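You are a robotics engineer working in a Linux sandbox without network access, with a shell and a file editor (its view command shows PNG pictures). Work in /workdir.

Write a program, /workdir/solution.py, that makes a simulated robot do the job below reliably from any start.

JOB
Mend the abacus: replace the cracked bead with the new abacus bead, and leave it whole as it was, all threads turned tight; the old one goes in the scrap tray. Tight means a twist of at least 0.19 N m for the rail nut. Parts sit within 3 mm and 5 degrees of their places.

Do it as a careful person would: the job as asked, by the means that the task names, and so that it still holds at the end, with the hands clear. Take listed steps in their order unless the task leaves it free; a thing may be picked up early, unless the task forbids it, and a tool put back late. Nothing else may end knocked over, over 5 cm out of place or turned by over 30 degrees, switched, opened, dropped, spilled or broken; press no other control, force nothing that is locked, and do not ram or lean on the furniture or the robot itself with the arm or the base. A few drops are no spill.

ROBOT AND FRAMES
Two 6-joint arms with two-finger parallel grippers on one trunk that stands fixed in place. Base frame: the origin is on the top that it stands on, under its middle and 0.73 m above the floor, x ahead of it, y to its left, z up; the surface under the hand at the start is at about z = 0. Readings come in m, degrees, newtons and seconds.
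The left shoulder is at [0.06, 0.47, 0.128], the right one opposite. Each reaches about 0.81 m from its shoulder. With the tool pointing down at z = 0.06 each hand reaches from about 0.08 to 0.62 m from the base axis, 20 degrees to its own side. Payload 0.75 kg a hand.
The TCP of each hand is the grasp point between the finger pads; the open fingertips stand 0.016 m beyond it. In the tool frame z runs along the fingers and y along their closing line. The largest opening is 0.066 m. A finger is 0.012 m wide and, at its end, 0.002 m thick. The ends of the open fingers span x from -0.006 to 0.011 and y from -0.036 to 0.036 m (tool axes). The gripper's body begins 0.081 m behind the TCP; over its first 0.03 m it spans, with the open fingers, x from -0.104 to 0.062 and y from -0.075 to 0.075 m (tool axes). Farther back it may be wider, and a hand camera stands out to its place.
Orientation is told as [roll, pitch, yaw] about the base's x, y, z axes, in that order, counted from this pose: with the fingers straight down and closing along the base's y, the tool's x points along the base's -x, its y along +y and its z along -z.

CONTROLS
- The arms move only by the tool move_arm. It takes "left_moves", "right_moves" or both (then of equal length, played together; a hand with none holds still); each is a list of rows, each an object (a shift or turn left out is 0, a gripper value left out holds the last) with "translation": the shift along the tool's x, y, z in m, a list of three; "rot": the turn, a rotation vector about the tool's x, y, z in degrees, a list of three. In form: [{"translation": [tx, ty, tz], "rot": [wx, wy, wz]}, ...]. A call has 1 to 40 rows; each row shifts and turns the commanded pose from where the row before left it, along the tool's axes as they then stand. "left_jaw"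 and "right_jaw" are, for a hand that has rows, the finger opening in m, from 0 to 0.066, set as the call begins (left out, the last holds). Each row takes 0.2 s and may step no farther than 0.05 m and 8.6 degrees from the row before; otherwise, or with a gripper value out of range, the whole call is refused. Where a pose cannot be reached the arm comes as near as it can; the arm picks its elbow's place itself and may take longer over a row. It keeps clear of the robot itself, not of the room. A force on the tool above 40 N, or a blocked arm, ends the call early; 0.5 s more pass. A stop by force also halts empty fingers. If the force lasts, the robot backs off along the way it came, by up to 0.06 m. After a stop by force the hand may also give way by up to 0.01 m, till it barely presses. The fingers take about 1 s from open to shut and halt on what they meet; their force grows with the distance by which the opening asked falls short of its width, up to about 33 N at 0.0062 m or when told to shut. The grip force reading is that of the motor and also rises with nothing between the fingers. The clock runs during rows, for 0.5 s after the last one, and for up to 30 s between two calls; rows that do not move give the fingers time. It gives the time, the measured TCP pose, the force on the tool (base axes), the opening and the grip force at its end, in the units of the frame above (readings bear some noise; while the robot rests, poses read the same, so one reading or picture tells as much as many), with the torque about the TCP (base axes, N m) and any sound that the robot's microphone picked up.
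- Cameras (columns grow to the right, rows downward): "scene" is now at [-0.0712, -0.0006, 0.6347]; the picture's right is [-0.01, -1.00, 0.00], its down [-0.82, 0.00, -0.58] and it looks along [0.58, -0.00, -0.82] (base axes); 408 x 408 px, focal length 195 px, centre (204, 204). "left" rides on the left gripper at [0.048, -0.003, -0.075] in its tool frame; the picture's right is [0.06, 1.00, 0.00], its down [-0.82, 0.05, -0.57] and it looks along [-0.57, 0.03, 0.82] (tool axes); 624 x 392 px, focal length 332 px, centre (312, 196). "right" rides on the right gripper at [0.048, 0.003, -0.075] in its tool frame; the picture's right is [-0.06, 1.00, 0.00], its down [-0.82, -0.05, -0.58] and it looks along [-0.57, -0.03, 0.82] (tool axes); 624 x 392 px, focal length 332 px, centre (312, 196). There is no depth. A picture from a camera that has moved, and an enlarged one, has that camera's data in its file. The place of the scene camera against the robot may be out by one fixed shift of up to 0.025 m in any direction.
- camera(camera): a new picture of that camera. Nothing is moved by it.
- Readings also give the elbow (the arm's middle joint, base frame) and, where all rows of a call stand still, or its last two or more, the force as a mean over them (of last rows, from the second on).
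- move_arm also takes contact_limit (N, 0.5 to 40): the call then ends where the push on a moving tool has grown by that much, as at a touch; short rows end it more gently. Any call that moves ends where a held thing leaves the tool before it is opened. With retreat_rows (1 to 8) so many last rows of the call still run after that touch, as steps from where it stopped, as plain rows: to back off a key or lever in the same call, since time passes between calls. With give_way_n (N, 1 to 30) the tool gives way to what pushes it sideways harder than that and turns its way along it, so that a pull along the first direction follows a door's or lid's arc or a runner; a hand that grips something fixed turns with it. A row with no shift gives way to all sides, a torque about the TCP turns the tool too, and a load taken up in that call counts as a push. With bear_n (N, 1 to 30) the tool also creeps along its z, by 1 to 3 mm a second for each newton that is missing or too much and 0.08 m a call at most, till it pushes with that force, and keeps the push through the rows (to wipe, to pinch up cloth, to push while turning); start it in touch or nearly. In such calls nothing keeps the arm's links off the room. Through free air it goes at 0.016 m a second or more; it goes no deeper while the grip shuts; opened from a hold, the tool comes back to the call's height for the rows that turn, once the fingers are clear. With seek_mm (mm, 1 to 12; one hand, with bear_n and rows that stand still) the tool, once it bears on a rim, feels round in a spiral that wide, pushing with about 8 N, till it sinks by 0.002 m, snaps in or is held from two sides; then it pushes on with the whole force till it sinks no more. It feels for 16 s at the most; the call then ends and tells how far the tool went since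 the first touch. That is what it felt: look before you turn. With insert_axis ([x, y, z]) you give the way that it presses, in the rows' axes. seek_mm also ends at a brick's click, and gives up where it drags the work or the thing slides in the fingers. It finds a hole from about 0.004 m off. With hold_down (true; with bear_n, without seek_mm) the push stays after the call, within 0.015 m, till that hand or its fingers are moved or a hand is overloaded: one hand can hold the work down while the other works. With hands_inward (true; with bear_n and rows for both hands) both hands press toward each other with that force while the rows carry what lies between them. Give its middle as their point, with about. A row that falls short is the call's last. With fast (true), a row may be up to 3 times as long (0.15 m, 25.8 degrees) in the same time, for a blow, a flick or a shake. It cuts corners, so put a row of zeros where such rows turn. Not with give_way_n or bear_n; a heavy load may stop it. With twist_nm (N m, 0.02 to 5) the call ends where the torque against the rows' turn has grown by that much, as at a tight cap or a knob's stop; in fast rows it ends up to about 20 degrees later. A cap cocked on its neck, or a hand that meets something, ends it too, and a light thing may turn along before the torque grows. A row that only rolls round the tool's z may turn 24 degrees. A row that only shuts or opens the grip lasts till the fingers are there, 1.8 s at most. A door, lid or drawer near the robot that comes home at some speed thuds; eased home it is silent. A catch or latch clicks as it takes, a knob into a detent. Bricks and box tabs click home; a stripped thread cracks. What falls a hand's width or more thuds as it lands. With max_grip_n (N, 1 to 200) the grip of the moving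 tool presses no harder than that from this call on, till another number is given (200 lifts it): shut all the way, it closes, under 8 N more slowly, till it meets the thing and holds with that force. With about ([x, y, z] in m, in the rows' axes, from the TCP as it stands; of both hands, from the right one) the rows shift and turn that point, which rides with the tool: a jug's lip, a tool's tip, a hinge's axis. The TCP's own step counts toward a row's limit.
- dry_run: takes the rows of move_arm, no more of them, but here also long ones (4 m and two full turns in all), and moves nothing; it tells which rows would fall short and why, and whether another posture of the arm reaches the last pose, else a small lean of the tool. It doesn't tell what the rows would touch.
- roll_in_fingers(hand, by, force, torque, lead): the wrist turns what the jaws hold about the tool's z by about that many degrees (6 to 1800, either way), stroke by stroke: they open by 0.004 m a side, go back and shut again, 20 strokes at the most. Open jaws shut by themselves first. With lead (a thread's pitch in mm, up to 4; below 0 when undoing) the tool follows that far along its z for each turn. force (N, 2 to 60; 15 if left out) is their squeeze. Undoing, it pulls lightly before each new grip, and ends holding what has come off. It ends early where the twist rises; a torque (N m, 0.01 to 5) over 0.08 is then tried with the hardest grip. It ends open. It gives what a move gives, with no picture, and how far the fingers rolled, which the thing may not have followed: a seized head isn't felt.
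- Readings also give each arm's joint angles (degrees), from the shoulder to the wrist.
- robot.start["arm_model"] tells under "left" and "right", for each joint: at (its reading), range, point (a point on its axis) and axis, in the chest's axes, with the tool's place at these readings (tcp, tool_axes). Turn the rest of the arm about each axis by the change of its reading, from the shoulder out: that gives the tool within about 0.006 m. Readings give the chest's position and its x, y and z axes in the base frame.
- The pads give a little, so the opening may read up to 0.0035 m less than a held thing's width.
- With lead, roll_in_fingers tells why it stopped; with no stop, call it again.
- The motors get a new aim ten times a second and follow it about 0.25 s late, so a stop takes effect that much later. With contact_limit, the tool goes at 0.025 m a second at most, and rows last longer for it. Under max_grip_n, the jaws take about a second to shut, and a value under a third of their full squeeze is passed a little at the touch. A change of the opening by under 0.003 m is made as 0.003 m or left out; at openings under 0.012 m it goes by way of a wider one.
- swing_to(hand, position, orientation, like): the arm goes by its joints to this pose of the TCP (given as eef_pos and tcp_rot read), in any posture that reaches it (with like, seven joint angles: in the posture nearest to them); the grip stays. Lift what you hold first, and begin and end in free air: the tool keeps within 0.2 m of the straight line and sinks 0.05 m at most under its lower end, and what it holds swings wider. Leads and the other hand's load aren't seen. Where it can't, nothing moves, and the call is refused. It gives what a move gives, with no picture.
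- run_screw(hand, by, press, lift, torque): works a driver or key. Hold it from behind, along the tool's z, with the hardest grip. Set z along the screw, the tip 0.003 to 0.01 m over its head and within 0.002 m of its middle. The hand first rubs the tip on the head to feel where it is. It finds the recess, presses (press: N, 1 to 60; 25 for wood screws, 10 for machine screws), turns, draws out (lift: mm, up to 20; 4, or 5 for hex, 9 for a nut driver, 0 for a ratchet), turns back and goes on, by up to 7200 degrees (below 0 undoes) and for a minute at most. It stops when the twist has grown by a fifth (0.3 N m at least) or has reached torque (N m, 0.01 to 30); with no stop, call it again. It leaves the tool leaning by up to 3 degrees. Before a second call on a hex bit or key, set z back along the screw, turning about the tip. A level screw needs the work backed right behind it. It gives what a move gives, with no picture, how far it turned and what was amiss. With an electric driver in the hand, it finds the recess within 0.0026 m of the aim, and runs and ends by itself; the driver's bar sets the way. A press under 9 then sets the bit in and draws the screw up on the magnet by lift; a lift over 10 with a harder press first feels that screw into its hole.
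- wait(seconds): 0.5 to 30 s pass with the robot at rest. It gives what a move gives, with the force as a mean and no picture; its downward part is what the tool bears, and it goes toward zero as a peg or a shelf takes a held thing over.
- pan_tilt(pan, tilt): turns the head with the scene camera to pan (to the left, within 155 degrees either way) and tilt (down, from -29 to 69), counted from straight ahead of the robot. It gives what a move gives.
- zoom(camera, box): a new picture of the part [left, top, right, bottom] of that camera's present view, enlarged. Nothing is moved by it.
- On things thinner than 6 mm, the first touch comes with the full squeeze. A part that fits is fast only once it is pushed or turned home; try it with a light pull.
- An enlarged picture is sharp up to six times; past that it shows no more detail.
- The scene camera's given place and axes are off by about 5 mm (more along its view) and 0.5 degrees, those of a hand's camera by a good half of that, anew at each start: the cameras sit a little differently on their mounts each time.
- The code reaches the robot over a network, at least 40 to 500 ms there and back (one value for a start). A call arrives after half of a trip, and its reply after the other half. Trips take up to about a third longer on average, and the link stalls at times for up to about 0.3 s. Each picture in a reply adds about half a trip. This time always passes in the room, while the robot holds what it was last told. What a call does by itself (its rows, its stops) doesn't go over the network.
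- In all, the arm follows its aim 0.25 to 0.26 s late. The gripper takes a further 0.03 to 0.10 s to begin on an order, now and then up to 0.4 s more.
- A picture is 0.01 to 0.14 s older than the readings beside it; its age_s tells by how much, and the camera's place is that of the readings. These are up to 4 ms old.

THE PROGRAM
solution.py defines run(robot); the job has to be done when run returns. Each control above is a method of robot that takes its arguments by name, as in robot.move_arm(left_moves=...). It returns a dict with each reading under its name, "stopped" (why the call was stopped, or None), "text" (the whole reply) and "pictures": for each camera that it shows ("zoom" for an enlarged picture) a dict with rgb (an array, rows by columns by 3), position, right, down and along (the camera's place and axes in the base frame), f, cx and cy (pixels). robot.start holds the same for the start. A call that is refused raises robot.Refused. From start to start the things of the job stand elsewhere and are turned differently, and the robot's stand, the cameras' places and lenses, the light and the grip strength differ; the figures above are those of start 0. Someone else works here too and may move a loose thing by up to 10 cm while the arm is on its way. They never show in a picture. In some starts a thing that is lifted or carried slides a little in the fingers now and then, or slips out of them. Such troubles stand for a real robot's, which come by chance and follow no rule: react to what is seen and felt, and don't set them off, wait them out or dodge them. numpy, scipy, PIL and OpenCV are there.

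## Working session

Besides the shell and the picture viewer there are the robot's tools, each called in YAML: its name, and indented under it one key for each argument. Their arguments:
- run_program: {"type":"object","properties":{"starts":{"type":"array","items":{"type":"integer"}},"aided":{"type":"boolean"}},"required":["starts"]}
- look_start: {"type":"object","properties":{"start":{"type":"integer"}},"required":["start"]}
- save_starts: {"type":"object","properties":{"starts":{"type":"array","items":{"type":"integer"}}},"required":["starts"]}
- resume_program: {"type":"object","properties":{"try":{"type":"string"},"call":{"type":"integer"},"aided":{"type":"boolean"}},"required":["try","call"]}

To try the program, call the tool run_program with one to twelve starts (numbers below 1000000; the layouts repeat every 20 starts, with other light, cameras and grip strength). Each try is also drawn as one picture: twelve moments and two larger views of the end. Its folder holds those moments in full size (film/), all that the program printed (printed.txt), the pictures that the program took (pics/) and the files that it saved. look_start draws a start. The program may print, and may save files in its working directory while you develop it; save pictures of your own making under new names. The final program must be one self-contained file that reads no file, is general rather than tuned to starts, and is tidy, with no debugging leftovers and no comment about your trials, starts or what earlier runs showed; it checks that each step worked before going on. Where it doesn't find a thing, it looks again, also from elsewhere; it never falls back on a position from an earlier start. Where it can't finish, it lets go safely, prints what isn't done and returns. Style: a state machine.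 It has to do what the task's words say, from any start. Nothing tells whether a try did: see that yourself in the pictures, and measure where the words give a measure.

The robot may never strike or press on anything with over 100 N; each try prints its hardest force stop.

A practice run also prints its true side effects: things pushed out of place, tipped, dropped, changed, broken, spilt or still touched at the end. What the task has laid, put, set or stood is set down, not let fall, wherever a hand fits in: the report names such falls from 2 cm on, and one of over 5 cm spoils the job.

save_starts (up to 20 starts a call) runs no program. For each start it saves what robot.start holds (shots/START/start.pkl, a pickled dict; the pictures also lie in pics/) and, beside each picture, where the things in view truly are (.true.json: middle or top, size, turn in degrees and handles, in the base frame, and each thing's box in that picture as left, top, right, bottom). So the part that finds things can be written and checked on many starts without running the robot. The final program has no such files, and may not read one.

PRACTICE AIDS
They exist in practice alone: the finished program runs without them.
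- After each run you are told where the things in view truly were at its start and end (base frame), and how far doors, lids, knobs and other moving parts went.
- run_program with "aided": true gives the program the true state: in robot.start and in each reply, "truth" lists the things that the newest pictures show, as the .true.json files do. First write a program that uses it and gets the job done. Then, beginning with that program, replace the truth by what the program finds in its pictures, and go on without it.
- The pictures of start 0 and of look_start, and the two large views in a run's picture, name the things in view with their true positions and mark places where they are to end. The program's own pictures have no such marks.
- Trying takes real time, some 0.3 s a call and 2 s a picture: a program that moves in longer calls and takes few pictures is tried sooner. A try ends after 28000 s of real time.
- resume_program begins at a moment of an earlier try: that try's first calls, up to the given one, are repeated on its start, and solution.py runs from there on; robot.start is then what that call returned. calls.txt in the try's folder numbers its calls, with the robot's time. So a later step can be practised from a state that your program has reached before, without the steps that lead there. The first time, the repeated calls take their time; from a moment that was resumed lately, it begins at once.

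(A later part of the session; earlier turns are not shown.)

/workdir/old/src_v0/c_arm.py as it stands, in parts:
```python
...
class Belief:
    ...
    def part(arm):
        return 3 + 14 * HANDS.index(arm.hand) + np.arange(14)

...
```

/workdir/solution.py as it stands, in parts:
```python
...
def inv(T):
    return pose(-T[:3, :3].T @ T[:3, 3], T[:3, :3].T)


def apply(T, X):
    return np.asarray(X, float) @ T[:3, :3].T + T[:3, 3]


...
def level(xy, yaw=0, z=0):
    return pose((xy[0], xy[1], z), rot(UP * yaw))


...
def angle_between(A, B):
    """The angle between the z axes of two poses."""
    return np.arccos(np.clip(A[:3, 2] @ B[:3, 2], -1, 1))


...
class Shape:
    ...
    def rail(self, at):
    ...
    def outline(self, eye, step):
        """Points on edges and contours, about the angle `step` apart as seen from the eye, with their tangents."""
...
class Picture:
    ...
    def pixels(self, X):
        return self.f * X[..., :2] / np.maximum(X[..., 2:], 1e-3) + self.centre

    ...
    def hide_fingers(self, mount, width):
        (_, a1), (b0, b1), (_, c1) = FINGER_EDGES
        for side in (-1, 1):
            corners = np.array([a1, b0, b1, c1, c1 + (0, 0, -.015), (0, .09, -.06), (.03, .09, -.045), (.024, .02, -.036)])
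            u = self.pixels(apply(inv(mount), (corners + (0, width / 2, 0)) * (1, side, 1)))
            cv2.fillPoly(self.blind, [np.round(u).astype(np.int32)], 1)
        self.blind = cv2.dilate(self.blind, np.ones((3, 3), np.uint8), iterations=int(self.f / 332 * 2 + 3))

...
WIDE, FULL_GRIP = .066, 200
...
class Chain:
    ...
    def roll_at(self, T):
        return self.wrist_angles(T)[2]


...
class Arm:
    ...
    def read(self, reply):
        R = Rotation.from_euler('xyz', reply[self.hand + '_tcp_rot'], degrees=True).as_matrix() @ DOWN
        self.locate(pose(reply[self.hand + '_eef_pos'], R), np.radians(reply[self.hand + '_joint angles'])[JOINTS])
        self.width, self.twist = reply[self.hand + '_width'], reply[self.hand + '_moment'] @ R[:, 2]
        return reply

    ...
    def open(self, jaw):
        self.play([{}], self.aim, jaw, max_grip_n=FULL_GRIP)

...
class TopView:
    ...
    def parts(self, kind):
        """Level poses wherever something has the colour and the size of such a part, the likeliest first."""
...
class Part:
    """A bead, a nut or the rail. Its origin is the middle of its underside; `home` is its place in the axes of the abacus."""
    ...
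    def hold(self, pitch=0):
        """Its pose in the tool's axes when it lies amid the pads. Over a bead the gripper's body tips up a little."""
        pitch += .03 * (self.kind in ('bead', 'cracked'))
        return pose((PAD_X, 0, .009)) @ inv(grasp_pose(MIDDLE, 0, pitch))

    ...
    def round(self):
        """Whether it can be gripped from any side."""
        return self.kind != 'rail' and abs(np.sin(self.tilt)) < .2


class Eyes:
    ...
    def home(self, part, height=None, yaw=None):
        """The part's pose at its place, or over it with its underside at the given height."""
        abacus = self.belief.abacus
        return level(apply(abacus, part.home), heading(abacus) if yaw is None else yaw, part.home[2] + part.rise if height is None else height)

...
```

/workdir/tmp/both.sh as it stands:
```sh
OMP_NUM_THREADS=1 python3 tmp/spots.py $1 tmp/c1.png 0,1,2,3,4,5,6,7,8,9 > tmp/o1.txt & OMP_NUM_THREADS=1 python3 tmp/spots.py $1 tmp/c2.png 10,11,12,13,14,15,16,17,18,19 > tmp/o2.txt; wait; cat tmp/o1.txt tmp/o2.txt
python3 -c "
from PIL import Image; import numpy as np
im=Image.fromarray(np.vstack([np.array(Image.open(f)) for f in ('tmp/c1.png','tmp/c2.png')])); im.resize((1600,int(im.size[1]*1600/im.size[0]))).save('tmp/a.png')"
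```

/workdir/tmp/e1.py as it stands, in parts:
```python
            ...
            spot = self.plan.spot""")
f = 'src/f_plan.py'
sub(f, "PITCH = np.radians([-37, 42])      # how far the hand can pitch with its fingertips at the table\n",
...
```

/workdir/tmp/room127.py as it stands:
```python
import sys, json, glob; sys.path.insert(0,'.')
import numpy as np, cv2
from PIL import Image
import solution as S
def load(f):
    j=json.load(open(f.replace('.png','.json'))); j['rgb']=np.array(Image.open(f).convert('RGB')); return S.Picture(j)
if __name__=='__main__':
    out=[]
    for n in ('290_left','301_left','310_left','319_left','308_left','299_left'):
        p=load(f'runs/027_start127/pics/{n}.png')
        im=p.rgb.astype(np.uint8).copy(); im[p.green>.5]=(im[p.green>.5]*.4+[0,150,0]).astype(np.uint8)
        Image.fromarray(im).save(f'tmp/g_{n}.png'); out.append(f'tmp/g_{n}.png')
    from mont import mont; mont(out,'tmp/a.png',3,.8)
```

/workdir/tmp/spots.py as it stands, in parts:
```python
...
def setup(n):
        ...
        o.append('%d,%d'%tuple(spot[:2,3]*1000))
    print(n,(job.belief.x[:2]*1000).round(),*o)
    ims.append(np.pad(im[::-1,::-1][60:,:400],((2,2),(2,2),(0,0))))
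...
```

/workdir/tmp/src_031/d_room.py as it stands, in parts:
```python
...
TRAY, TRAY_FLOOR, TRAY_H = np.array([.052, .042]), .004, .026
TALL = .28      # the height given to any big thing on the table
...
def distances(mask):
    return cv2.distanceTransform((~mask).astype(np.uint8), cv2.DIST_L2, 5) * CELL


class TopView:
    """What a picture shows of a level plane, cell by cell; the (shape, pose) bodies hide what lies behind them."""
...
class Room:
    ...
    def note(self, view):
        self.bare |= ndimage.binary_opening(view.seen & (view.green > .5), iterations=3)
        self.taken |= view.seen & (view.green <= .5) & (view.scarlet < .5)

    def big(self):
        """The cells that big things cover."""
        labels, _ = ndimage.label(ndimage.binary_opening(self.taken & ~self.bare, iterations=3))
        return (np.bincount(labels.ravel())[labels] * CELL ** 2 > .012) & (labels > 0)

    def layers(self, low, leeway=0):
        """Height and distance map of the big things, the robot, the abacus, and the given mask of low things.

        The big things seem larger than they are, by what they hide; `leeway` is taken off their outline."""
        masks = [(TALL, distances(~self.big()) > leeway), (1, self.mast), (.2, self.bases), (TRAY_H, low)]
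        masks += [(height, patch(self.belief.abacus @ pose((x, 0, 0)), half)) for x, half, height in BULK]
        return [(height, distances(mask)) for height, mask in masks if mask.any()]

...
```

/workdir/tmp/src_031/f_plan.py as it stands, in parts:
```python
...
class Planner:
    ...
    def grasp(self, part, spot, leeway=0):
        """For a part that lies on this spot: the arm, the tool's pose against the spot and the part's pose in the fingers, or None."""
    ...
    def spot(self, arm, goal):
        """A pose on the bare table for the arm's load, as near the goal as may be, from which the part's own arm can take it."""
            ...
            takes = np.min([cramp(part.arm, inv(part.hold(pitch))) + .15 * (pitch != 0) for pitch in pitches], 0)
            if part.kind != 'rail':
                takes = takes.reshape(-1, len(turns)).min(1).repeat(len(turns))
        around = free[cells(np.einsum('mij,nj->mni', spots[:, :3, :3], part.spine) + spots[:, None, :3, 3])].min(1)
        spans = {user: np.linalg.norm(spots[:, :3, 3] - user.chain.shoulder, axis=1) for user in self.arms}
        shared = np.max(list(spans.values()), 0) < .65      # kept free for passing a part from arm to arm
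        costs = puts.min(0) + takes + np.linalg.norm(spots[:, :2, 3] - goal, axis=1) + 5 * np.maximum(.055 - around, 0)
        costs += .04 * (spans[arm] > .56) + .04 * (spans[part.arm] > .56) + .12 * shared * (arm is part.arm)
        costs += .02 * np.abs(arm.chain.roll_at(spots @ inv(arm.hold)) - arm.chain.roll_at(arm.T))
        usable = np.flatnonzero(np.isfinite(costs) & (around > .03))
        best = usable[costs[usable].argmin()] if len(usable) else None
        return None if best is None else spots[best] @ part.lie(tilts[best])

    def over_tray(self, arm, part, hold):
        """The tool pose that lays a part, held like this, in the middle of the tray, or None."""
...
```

View /workdir/tmp/a.png

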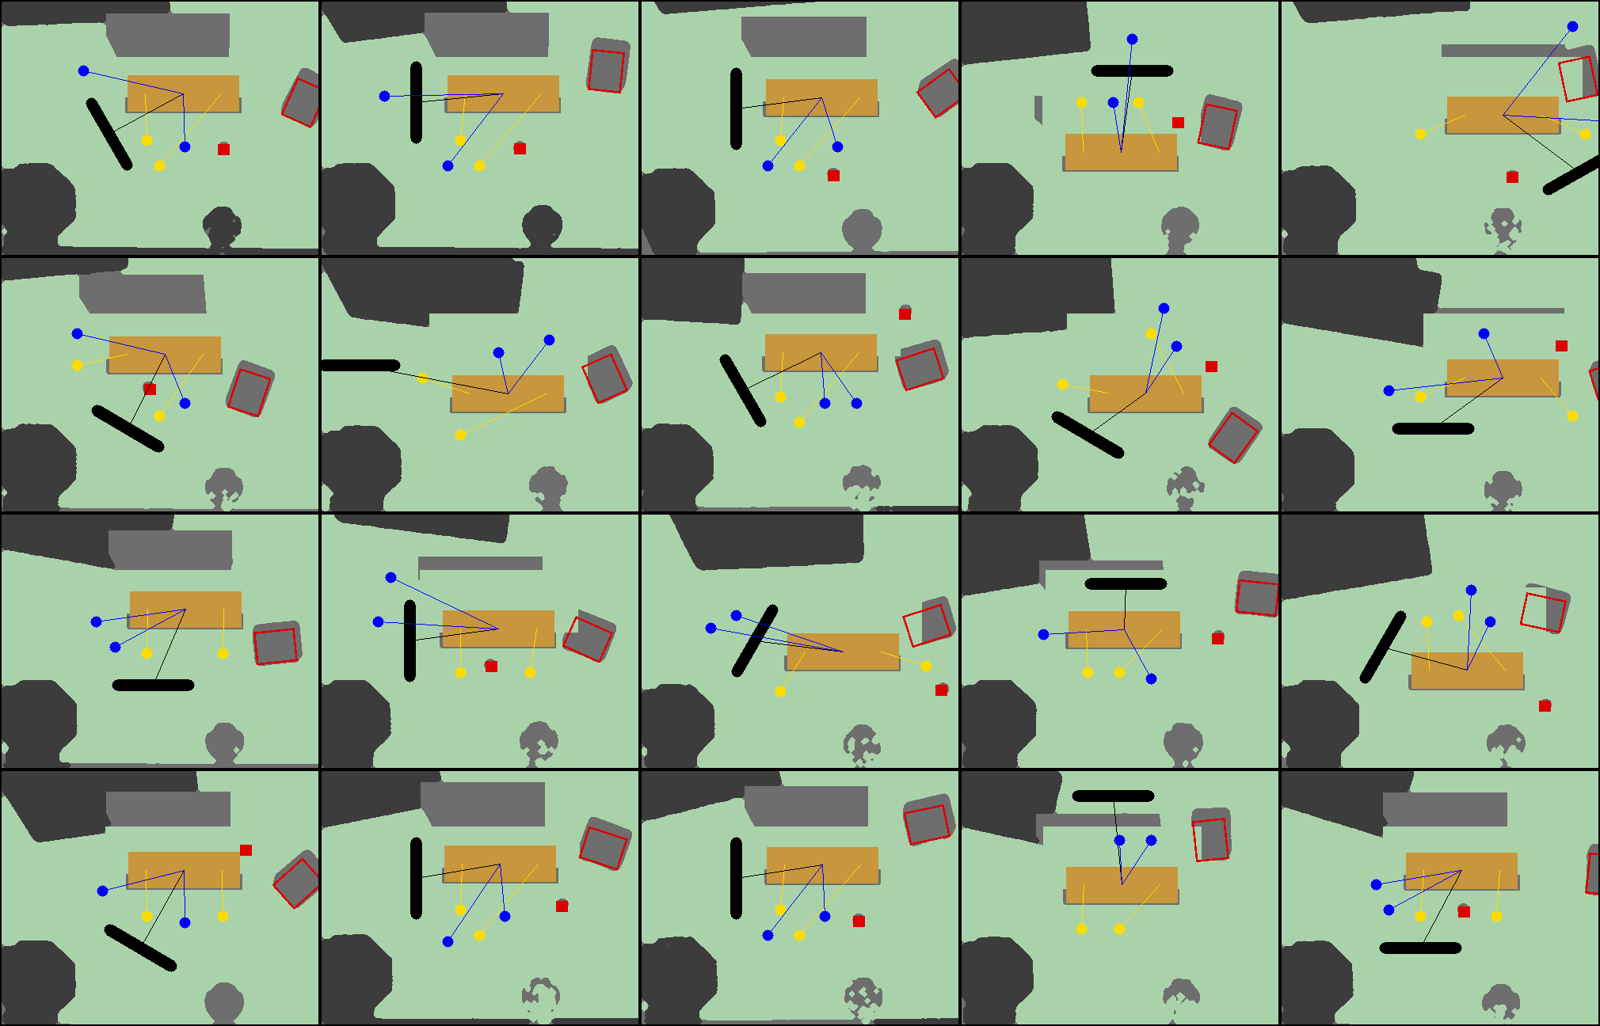

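```bash
cd /workdir; cat > tmp/foot.py <<'EOF'
import sys,glob; sys.path.insert(0,'.'); sys.path.insert(0,'tmp')
from solution import *
from room127 import load
from PIL import Image
ims=[]
for f in ['runs/031_start146/pics/450_scene.png','runs/031_start146/pics/013_zoom.png','runs/031_start146/pics/440_left.png','runs/031_start146/pics/442_left.png']:
    p=load(f); k=2 if 'scene' not in f else 5
    im=cv2.resize((np.clip(p.rgb/255.,0,1)**.55*255).astype(np.uint8),None,fx=k,fy=k,interpolation=cv2.INTER_CUBIC)
    a=np.linspace(0,6.3,80)
    for r,z,col in ((.1,0,(255,0,0)),(.1,.015,(255,120,0)),(.07,.015,(0,255,0)),(.07,.08,(0,255,255)),(.07,.16,(255,0,255))):
        X=apply(inv(p.told),np.c_[.06+r*np.cos(a),.47+r*np.sin(a),0*a+z]); X=X[X[:,2]>.02]
        u=((p.pixels(X)+.5)*k).astype(int)
        for q in u: cv2.circle(im,tuple(q.tolist()),1,col,-1)
    ims.append(im[900:1600,:750] if k==5 else im[:700,:750] if 'left' in f else im[-700:,:750])
Image.fromarray(np.vstack([np.hstack(ims[:2]),np.hstack(ims[2:])])).save('tmp/a.png')
EOF
python3 tmp/foot.py; ls src; cat src/x_far.py | head -30
```

```text
a_geom.py
b_vision.py
c_arm.py
d_room.py
e_eyes.py
f_plan.py
g_job.py
x_drop.py
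x_drop2.py
x_dry.py
x_far.py
x_insert.py
x_jit.py
x_rod.py
x_tight.py
z_debug.py

# ================= development only: cycles on the far nut
_D['cap'] = 760
def _nut_truth(tag):
    job = _D['job']; arm = job.arm; nut = job.eyes.nuts[1]
    r = job.robot._r.camera(camera=arm.hand); t = r.get('truth') or []
    t = t.get('things', []) if isinstance(t, dict) else t
    home = job.eyes.home(nut)[:3, 3]
    ns = [x for x in t if 'nut' in x['name'] and 'centre' in x and np.linalg.norm(np.subtract(x['centre'], home)[:2]) < .05]
    rl = [x for x in t if x['name'] == 'abacus rail']
    l = _D['last']; h = arm.hand
    LOG('      NUT', tag, [(_mm(x['centre']), x.get('tilt')) for x in ns], 'rail', [(_mm(x['centre']), x.get('tilt')) for x in rl], 'tip', _mm(apply(arm.T, UP * .009)), 'lean %.1f' % np.degrees(np.arccos(min(1, -arm.T[2, 2]))), 'F', l[h + '_force'], 'w', arm.width, 'J3 %.1f' % np.degrees(arm.q[2]))
def _near_free():
    job = _D['job']
    return job.part is job.eyes.nuts[1] and job.part.rise > .003 and job.part.where in ('stud', 'abacus')
_wrap(Arm, 'roll', lambda s, r, a: _near_free() and _nut_truth('roll'))
_wrap(Arm, 'shut', lambda s, r, *a: _near_free() and _nut_truth('shut'))
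_wrap(Arm, 'open', lambda s, r, *a: _near_free() and _nut_truth('open'))
_wrap(Job, 'recover', None, lambda s: s.part is s.eyes.nuts[1] and _nut_truth('stop'))
_choose = Job.choose
def _cycle(self):
    far = self.eyes.nuts[1]
    if self.cracked and far.where == 'hand' and self.cracked.where == 'abacus':
        self.cracked.where, self.assembly, far.tries = 'tray', [far], 0; self.stops = 0
        LOG('CYCLE off')
    return _choose(self)
_cycle.__name__ = 'choose'; Job.choose = _cycle
def _screw_on(self):
    nut, (look, low, high) = self.part, self.plan.stroke(self.part)
    LOG('SCREW_ON')
```

View /workdir/tmp/a.png

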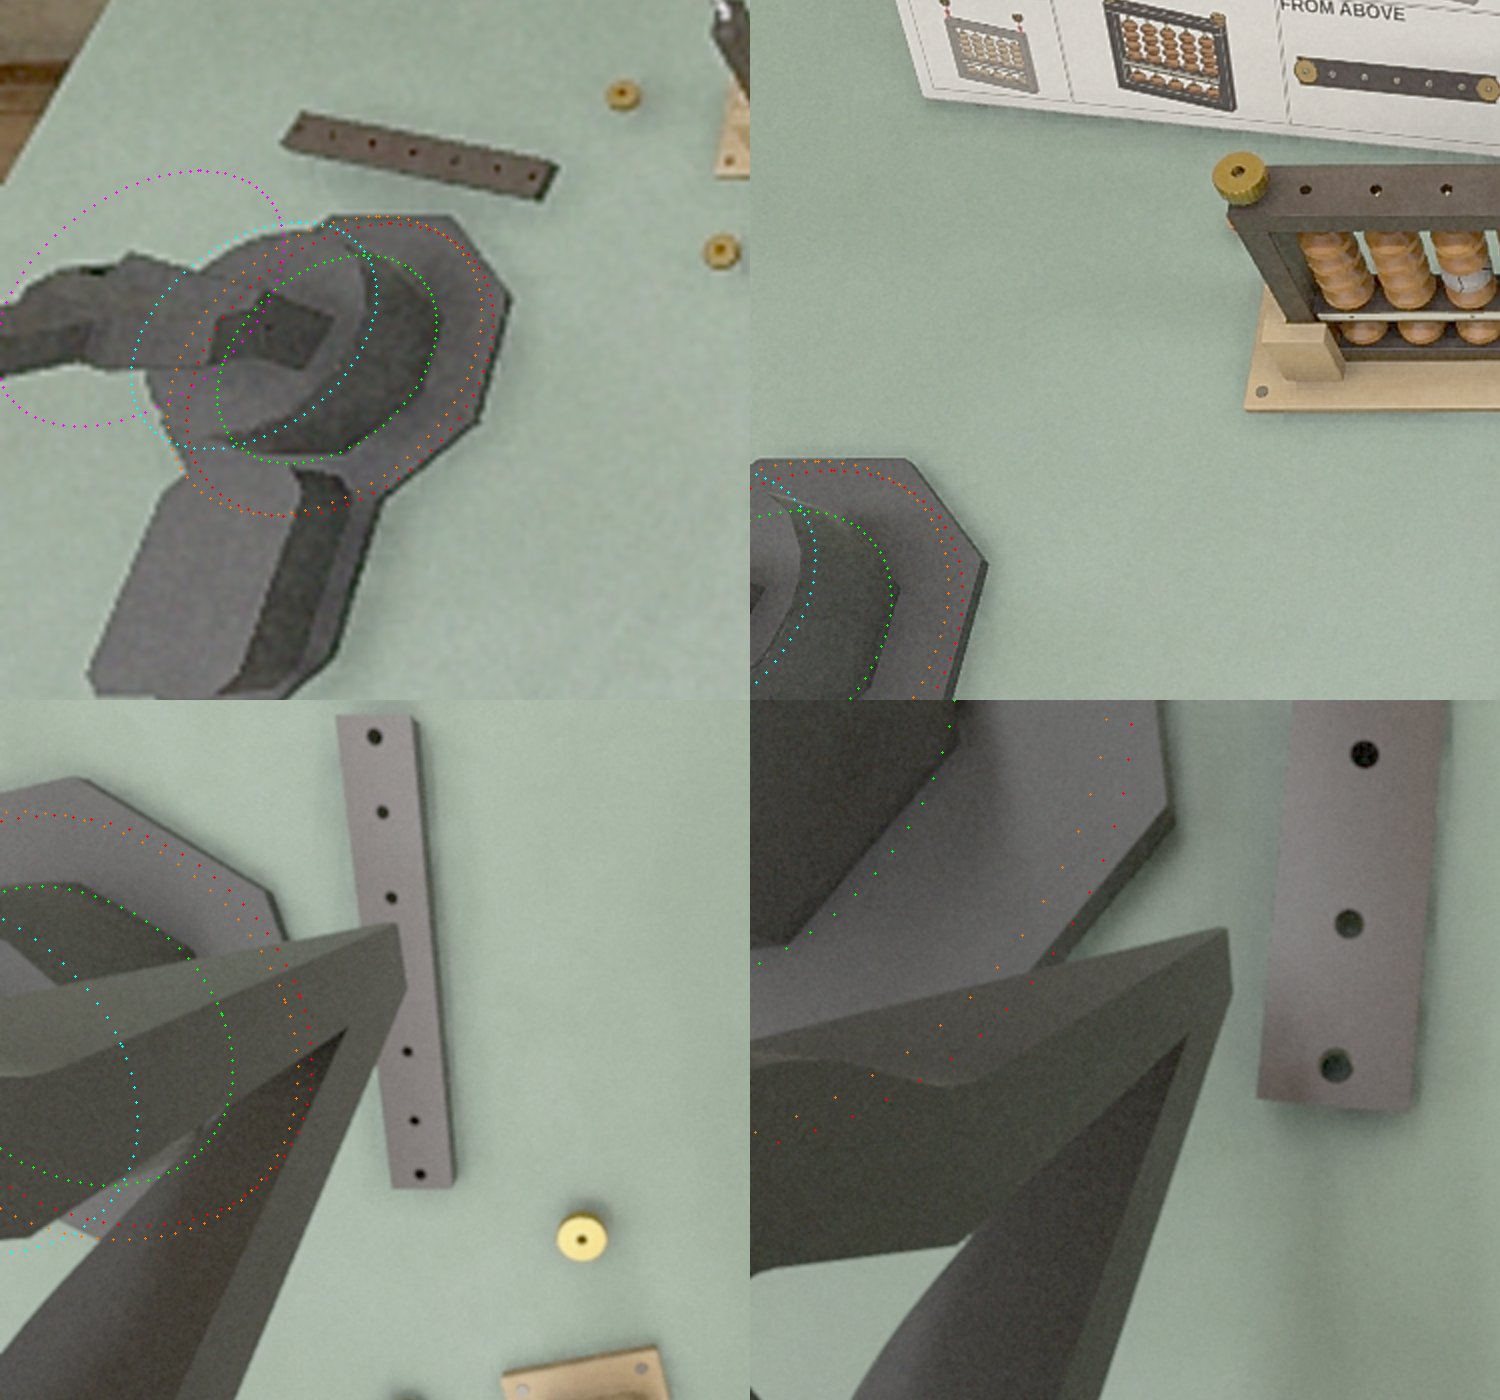

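```bash
cd /workdir; cat tmp/ed.py | head -20; python3 - <<'EOF'
import sys; sys.path.insert(0,'tmp')
def sub(f,a,b):
    s=open(f).read(); assert s.count(a)==1,(f,a,s.count(a)); open(f,'w').write(s.replace(a,b))
sub('src/d_room.py','''        The big things seem larger than they are, by what they hide; `leeway` is taken off their outline."""
        masks = [(TALL, distances(~self.big()) > leeway), (1, self.mast), (.2, self.bases), (TRAY_H, low)]
''','''        `leeway` is taken off the big things, which seem larger by what they hide, and off the arms' bases, whose rim is flat."""
        masks = [(TALL, distances(~self.big()) > leeway), (1, self.mast), (.2, self.span < .1 - leeway), (TRAY_H, low | self.bases)]
''')
sub('src/f_plan.py','''        costs += .02 * np.abs(arm.chain.roll_at(spots''','''        costs += 2.5 * np.maximum(.21 - spots[:, 0, 3], 0)      # the hands cannot follow a part that strays close to the robot
        costs += .02 * np.abs(arm.chain.roll_at(spots''')
EOF
./build.sh; cp solution.py tmp/sol032.py; cat > tmp/rail146c.py <<'EOF'
import sys; sys.argv=['x',sys.argv[1]]
exec(open('tmp/spots.py').read().split("if __name__")[0])
job,w=setup(6); eyes,plan=job.eyes,job.plan; rail=eyes.rail; rail.where='lying'; rail.sure=True
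for n in ('440_left','444_left'):
    p=load(f'runs/031_start146/pics/{n}.png'); p.hide_fingers(w.told_mount,WIDE); job.room.note(TopView(p,p.told,[(eyes.bulk,job.belief.abacus)],0))
for x in (.185,.195,.207,.22,.235):
  for yaw in (80,90,100,-100):
    rail.T=level((x,.463),np.radians(yaw)); o=[]
    for lee in (0,.03):
        g=plan.grasp(rail,rail.T,leeway=lee); o.append(g and (g[0].hand,(g[1][:3,3]*1000).round().tolist(),round(np.degrees(np.arccos(-g[1][2,2])))))
    print(x,yaw,*o)
EOF
python3 tmp/rail146c.py sol032; time sh tmp/both.sh sol032 2>&1 | tail -30
```

```text
def sub(f, a, b, n=1):
    s = open(f).read(); assert s.count(a) >= 1, (f, a[:70]); assert n == 0 or s.count(a) == n, (f, a[:70], s.count(a))
    open(f, 'w').write(s.replace(a, b))
def between(f, a, b, new):
    """replace from the start of a up to the start of b"""
    s = open(f).read(); assert s.count(a) == 1, (f, a, s.count(a)); i = s.index(a); j = len(s) if b is None else s.index(b, i + 1)
    open(f, 'w').write(s[:i] + new + s[j:])
0.185 80 None ('left', [-87.0, 0.0, 17.0], 37)
0.185 90 ('left', [-87.0, 0.0, 17.0], 37) ('left', [-86.0, 0.0, 17.0], 30)
0.185 100 ('left', [-87.0, 0.0, 17.0], 37) ('left', [-47.0, 0.0, 17.0], 37)
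0.185 -100 None ('left', [87.0, 0.0, 17.0], 37)
0.195 80 None ('left', [-87.0, 0.0, 17.0], 37)
0.195 90 ('left', [-87.0, 0.0, 17.0], 37) ('left', [-47.0, 0.0, 17.0], 37)
0.195 100 ('left', [-87.0, 0.0, 17.0], 37) ('left', [-47.0, 0.0, 17.0], 37)
0.195 -100 None ('left', [87.0, 0.0, 17.0], 37)
0.207 80 None ('left', [6.0, 0.0, 17.0], 30)
0.207 90 ('left', [-87.0, 0.0, 17.0], 37) ('left', [-47.0, 0.0, 17.0], 37)
0.207 100 ('left', [-86.0, 0.0, 17.0], 30) ('left', [-7.0, 0.0, 17.0], 37)
0.207 -100 None ('left', [47.0, 0.0, 17.0], 37)
0.22 80 ('left', [-87.0, 0.0, 17.0], 37) ('left', [7.0, 0.0, 17.0], 37)
0.22 90 ('left', [-87.0, 0.0, 17.0], 37) ('left', [-3.0, 0.0, 19.0], 30)
0.22 100 ('left', [-47.0, 0.0, 17.0], 37) ('left', [-7.0, 0.0, 17.0], 37)
0.22 -100 ('left', [87.0, 0.0, 17.0], 37) ('left', [-3.0, 0.0, 19.0], 30)
0.235 80 ('left', [46.0, 0.0, 17.0], 30) ('left', [5.0, 0.0, 18.0], 20)
0.235 90 ('left', [-47.0, 0.0, 17.0], 37) ('left', [6.0, 0.0, 17.0], 30)
0.235 100 ('left', [-7.0, 0.0, 17.0], 37) ('left', [-1.0, 0.0, 19.0], 20)
0.235 -100 ('left', [-46.0, 0.0, 17.0], 30) ('left', [-1.0, 0.0, 19.0], 20)
0 [347.  99.] 228,191 228,79 244,287 404,352 340,415
1 [347. 101.] 228,207 228,-32 324,319 212,128 340,399
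2 [337. 105.] 228,207 228,47 308,319 212,128 324,399
3 [198. 155.] 324,256 324,111 404,128 324,175 484,128
4 [293.  -0.] 244,207 244,-208 532,-208 180,-160 276,-272
5 [336. 146.] 308,368 212,63 196,256 388,368 340,447
6 [237.  88.] 276,303 372,-16 308,463 340,111 212,287
7 [341. 106.] 228,207 228,16 244,303 212,111 212,-48
8 [238.  93.] 260,303 388,79 404,0 468,47 276,368
9 [277.   1.] 228,207 372,-224 244,303 388,47 164,159
10 [339.  95.] 228,191 228,0 244,287 212,95 308,415
11 [291. 112.] 244,319 180,207 308,384 404,368 372,447
12 [233.  51.] 228,272 212,-208 292,335 356,95 148,240
13 [288. 148.] 180,240 180,159 404,143 276,352 516,111
14 [186.  91.] 308,191 324,111 244,303 388,79 308,31
15 [329.  97.] 212,191 212,0 228,287 212,95 292,415
16 [344. 107.] 228,207 228,31 308,319 212,111 324,399
17 [342. 101.] 228,207 228,95 308,319 180,159 340,399
18 [292. 153.] 180,256 180,159 516,175 404,159 404,79
19 [327. 103.] 212,207 212,16 228,303 164,159 308,431
real	0m23.418s
user	0m45.125s
sys	0m1.036s
```

View /workdir/tmp/a.png

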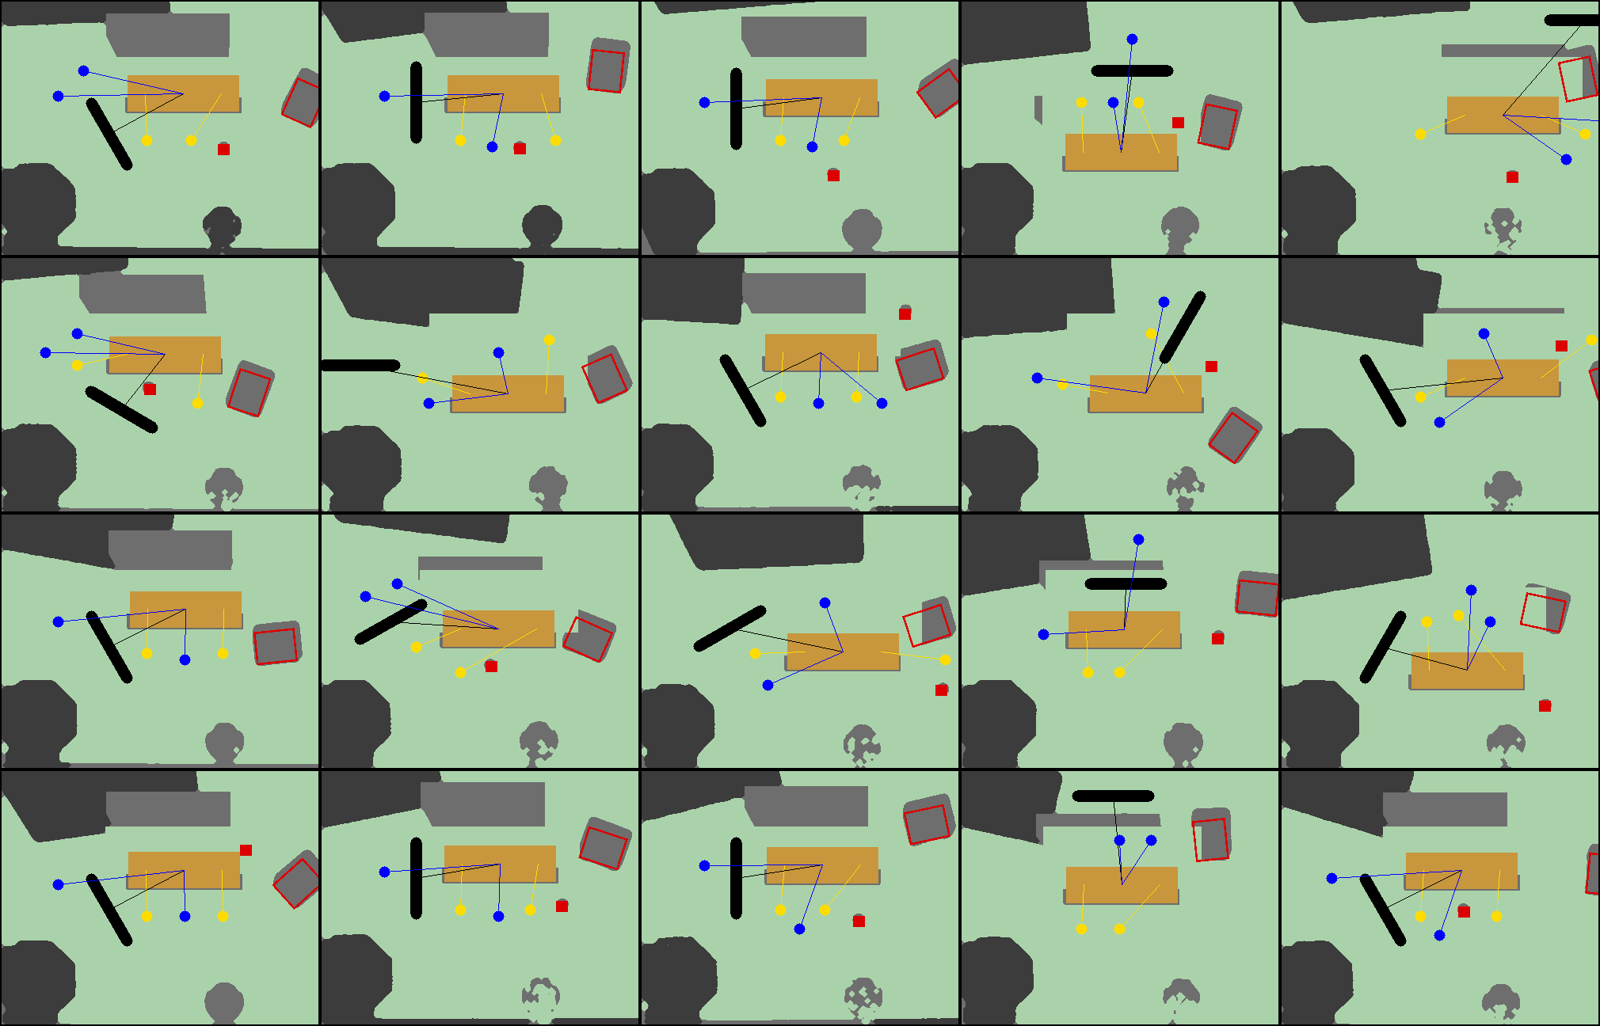

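```bash
cd /workdir; python3 - <<'EOF'
import sys; sys.path.insert(0,'tmp')
from ed import sub
sub('src/f_plan.py','''        costs += 2.5 * np.maximum(.21 - spots[:, 0, 3], 0)      # the hands cannot follow a part that strays close to the robot
''','''        costs += 3 * np.maximum((.19 if part.kind == 'rail' else .165) - spots[:, 0, 3], 0)      # the hands have little room by the robot
''')
EOF
./build.sh; cp solution.py tmp/sol032.py; time sh tmp/both.sh sol032 2>&1 | tail -30
```

```text
0 [347.  99.] 228,191 164,159 244,287 212,95 404,352
1 [347. 101.] 228,207 164,159 324,319 164,240 340,399
2 [337. 105.] 228,207 164,159 308,319 164,240 212,63
3 [198. 155.] 324,256 324,111 404,128 324,175 484,128
4 [293.  -0.] 244,207 244,-208 532,-208 180,-160 164,-240
5 [336. 146.] 308,368 180,159 340,447 212,256 212,95
6 [237.  88.] 276,303 372,-16 308,463 132,191 340,111
7 [341. 106.] 228,207 228,16 244,303 164,159 212,95
8 [238.  93.] 260,303 388,79 404,0 468,47 132,191
9 [277.   1.] 228,207 180,-176 244,303 164,159 388,47
10 [339.  95.] 228,191 228,0 244,287 164,159 212,95
11 [291. 112.] 180,207 180,31 260,335 308,415 420,384
12 [233.  51.] 228,272 196,-160 292,335 148,240 356,95
13 [288. 148.] 180,240 180,159 404,143 276,352 164,79
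14 [186.  91.] 308,191 324,111 244,303 388,79 308,31
15 [329.  97.] 212,191 212,0 228,287 196,95 292,415
16 [344. 107.] 228,207 164,159 308,319 164,240 212,95
17 [342. 101.] 228,207 164,159 308,319 212,95 164,240
18 [292. 153.] 180,256 180,159 516,175 404,159 404,79
19 [327. 103.] 212,207 212,16 228,303 164,159 196,-48
real	0m23.671s
user	0m45.738s
sys	0m1.043s
```

View /workdir/tmp/a.png

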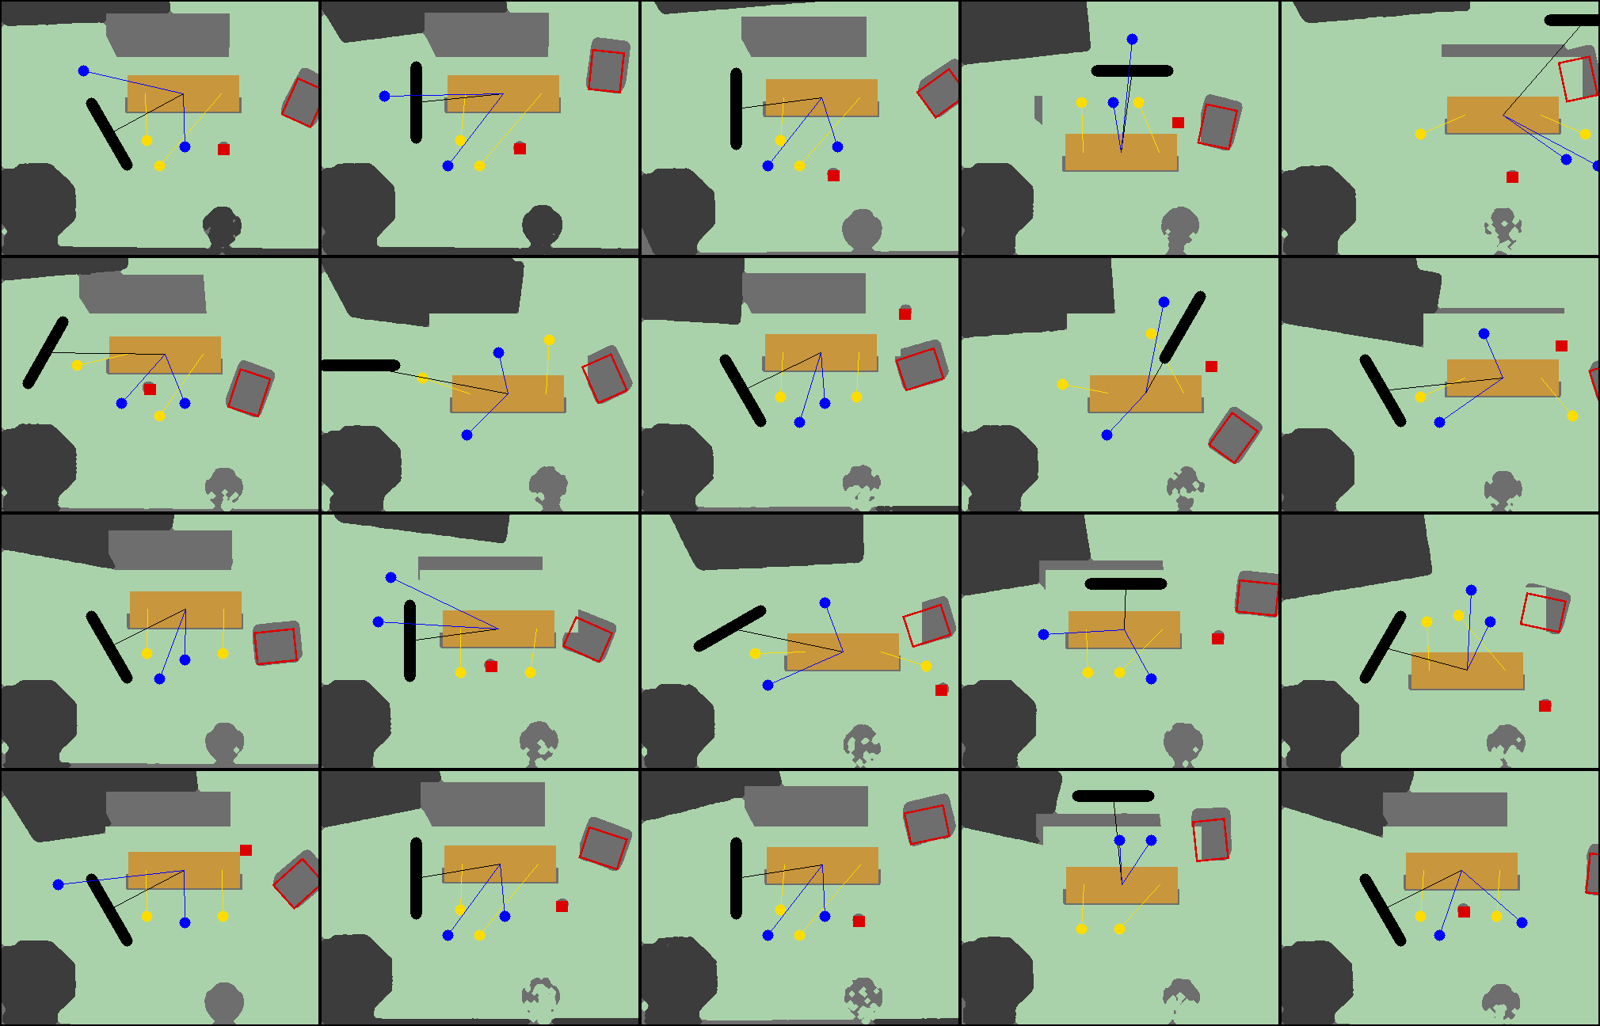

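```bash
cd /workdir; python3 - <<'EOF'
import sys; sys.path.insert(0,'tmp')
from ed import sub
sub('src/f_plan.py','''        costs += 3 * np.maximum((.19 if part.kind == 'rail' else .165) - spots[:, 0, 3], 0)      # the hands have little room by the robot
''','''        ahead = spots[:, 0, 3]      # the hands have little room close to the robot, and little reach far from it
        costs += 7 * np.abs(ahead - np.clip(ahead, .19 if part.kind == 'rail' else .165, .5))
''')
EOF
./build.sh; cp solution.py tmp/sol032.py; time sh tmp/both.sh sol032 2>&1 | tail -30
```

```text
0 [347.  99.] 228,191 164,159 244,287 212,95 404,352
1 [347. 101.] 228,207 228,-32 324,319 164,159 164,240
2 [337. 105.] 228,207 228,47 308,319 164,159 164,240
3 [198. 155.] 324,256 324,111 404,128 324,175 484,128
4 [293.  -0.] 244,207 244,-208 260,-304 180,-160 404,-304
5 [336. 146.] 308,368 180,159 340,447 212,256 212,95
6 [237.  88.] 276,303 372,-16 308,463 340,111 212,287
7 [341. 106.] 228,207 228,16 244,303 164,159 212,95
8 [238.  93.] 260,303 388,79 404,0 468,47 276,368
9 [277.   1.] 228,207 180,-176 244,303 164,159 388,47
10 [339.  95.] 228,191 228,0 244,287 164,159 212,95
11 [291. 112.] 180,207 180,31 260,335 308,415 420,384
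12 [233.  51.] 228,272 196,-160 292,335 164,256 356,95
13 [288. 148.] 180,240 180,159 404,143 276,352 164,79
14 [186.  91.] 308,191 324,111 244,303 388,79 308,31
15 [329.  97.] 212,191 212,0 228,287 196,95 292,415
16 [344. 107.] 228,207 228,31 308,319 164,159 228,111
17 [342. 101.] 228,207 164,159 308,319 212,95 164,240
18 [292. 153.] 180,256 180,159 196,-32 404,159 404,79
19 [327. 103.] 212,207 212,16 228,303 164,159 196,-48
real	0m22.864s
user	0m44.219s
sys	0m0.968s
```

View /workdir/tmp/a.png

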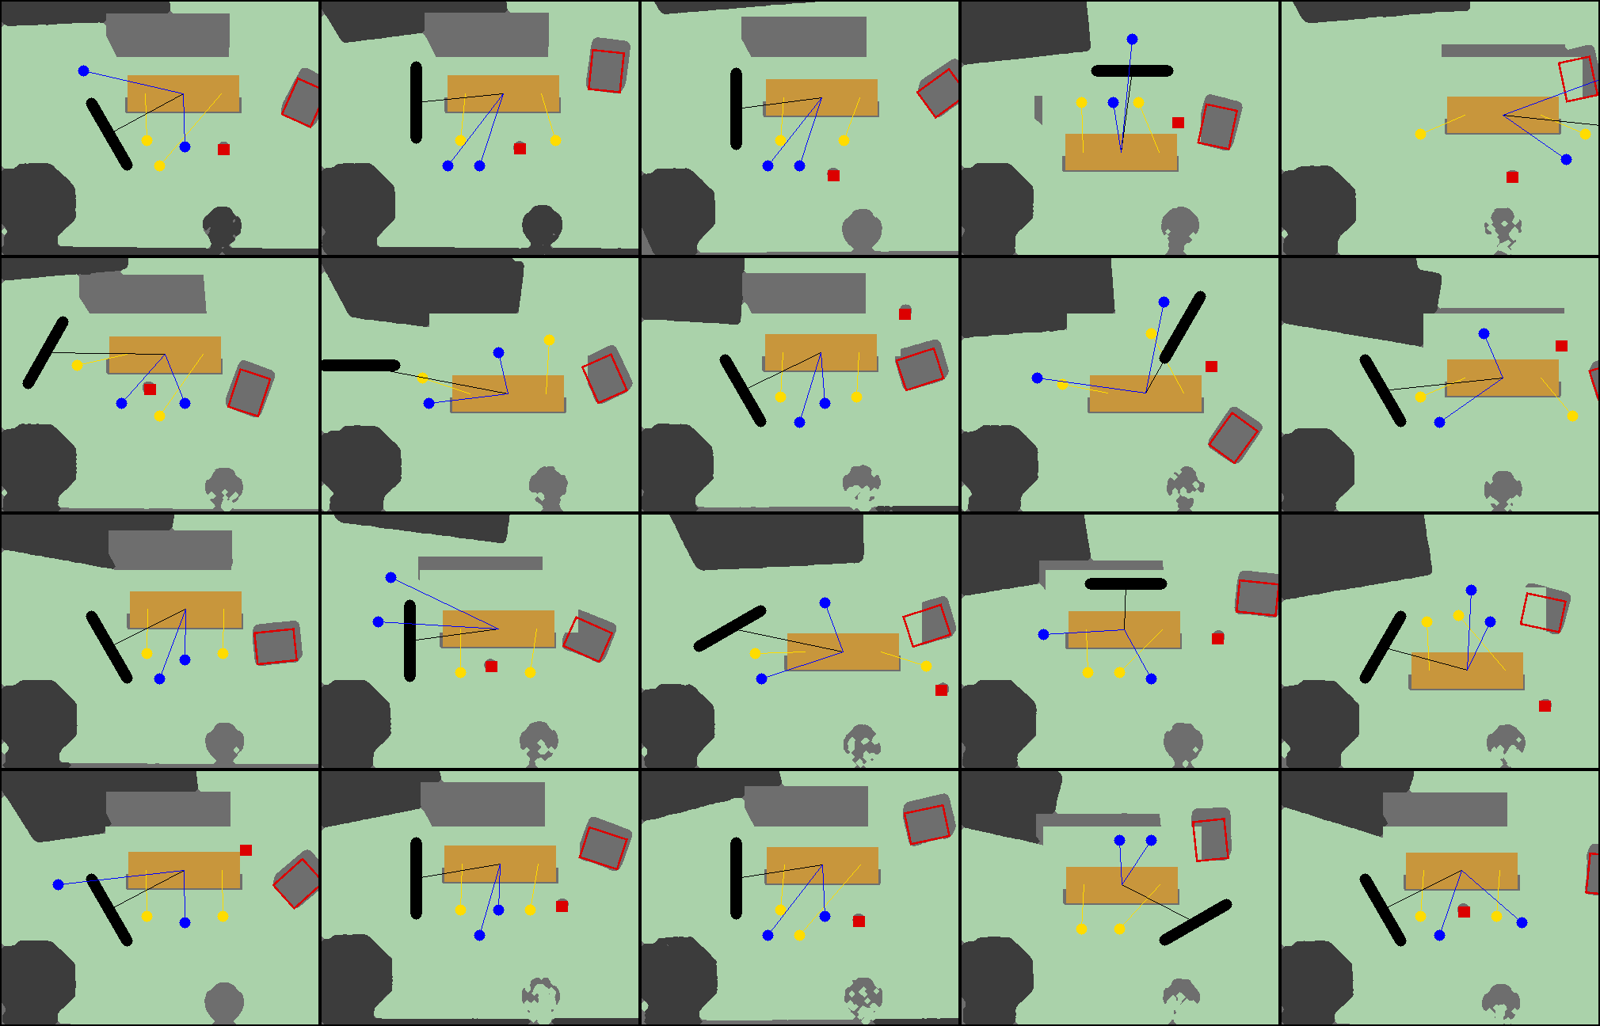

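```bash
cd /workdir; python3 - <<'EOF'
import sys; sys.path.insert(0,'tmp')
from ed import sub
sub('src/f_plan.py',".19 if part.kind == 'rail' else .165, .5))",".19 if part.kind == 'rail' else .164, .52))")
sub('tmp/spots.py',"""    print(n,(job""","""    other=[a for a in job.arms if a is not w][0]; cr=Part('cracked','c',eyes.beads[0,1].home); cr.arm=w; new=eyes.parts[-1]
    w.load,w.hold=cr,cr.hold()
    if eyes.tray is not None and plan.over_tray(w,cr,w.hold) is None:
        cr.arm=other; s=plan.spot(w,eyes.tray[:2,3]); o.append('| cr '+('NONE' if s is None else '%d,%d'%tuple(s[:2,3]*1000)))
    w.load=None
    if new.where=='lying':
        g=plan.grasp(new,new.T)
        if g is None: o.append('| new NOGRASP')
        elif g[0] is not w or angle_between(g[2],new.hold())>.09:
            a=g[0]; a.load,a.hold,new.where=new,g[2],'hand'; s=plan.spot(a,eyes.home(new)[:2,3]); a.load=None
            o.append('| new '+a.hand+(' NONE' if s is None else ' %d,%d'%tuple(s[:2,3]*1000)))
        new.where='abacus'
    for part in [eyes.beads[0,2],eyes.beads[0,3],eyes.rail,*eyes.nuts]:
        g=plan.grasp(part,part.T); part.where='abacus'
        if not g or g[0] is not part.arm or angle_between(g[2],part.hold())>.09: o.append('| BAD '+part.name)
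    print(n,(job""")
EOF
./build.sh; cp solution.py tmp/sol032.py; sh tmp/both.sh sol032 2>&1 | tail -30; echo; sh tmp/both.sh sol031 2>&1 | grep "|"
```

```text
0 [347.  99.] 228,191 164,159 244,287 212,95 404,352 | cr 244,-80
1 [347. 101.] 228,207 164,159 324,319 164,240 340,399 | cr 244,-80
2 [337. 105.] 228,207 164,159 308,319 164,240 212,63 | cr 244,-80 | new left 212,-16
3 [198. 155.] 324,256 324,111 404,128 324,175 484,128
4 [293.  -0.] 244,207 244,-208 260,-304 180,-160 516,-176 | new right 436,-304
5 [336. 146.] 308,368 180,159 340,447 212,256 212,95 | new left 244,319
6 [237.  88.] 276,303 372,-16 308,463 340,111 212,287
7 [341. 106.] 228,207 164,159 244,303 212,95 212,16 | new right 228,-48
8 [238.  93.] 260,303 388,79 404,0 468,47 276,368 | cr 261,-146 | new left 340,128
9 [277.   1.] 228,207 180,-176 244,303 164,159 388,47 | cr 404,-50 | new right 388,-16
10 [339.  95.] 228,191 228,0 244,287 164,159 212,95
11 [291. 112.] 180,207 180,31 260,335 308,415 420,384
12 [233.  51.] 228,272 196,-160 292,335 164,256 356,95 | cr 389,-82 | new right 356,-32
13 [288. 148.] 180,240 180,159 404,143 164,79 276,352 | cr 196,-32 | new left 516,95
14 [186.  91.] 308,191 324,111 244,303 388,79 308,31 | new right 420,16
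15 [329.  97.] 212,191 212,0 228,287 196,95 292,415 | cr 212,-96 | new right 228,-80
16 [344. 107.] 228,207 164,159 308,319 164,240 212,95 | cr 276,-130
17 [342. 101.] 228,207 164,159 308,319 164,240 212,95 | cr 244,-80
18 [292. 153.] 180,256 180,159 516,175 404,159 404,79 | new NOGRASP
19 [327. 103.] 212,207 212,16 228,303 164,159 196,-48 | cr 260,-146

0 [347.  99.] 228,191 164,159 244,287 212,95 404,352 | cr 244,-80
1 [347. 101.] 228,207 164,159 324,319 164,240 340,399 | cr 244,-80
2 [337. 105.] 228,207 164,159 308,319 164,240 212,63 | cr 244,-80 | new left 212,-16
4 [293.  -0.] 244,207 244,-208 148,-192 276,-272 516,-176 | new right 388,-304
5 [336. 146.] 308,368 180,159 148,240 388,368 212,95 | new left 308,447
7 [341. 106.] 228,207 164,159 244,303 212,95 212,16 | new right 228,-48
8 [238.  93.] 260,303 388,79 132,240 356,16 452,47 | cr 388,-66 | new left 276,368
9 [277.   1.] 228,207 180,-176 148,175 388,47 244,287 | cr 404,-50 | new right 388,-16
12 [233.  51.] 132,207 196,-160 260,272 324,319 292,384 | cr 389,-82 | new right 356,-32
13 [288. 148.] 180,240 180,159 404,143 164,79 276,352 | cr 196,-32 | new left 516,95
14 [186.  91.] 308,191 324,111 244,303 388,79 308,31 | new right 420,16
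15 [329.  97.] 212,191 212,0 132,207 276,303 196,95 | cr 212,-96 | new right 228,-80
16 [344. 107.] 228,207 164,159 308,319 148,240 212,95 | cr 276,-130
17 [342. 101.] 228,207 164,159 308,319 164,240 212,95 | cr 244,-80
18 [292. 153.] 180,256 180,159 516,175 404,159 404,79 | new NOGRASP
19 [327. 103.] 212,207 212,16 132,207 228,287 292,319 | cr 228,-96
```

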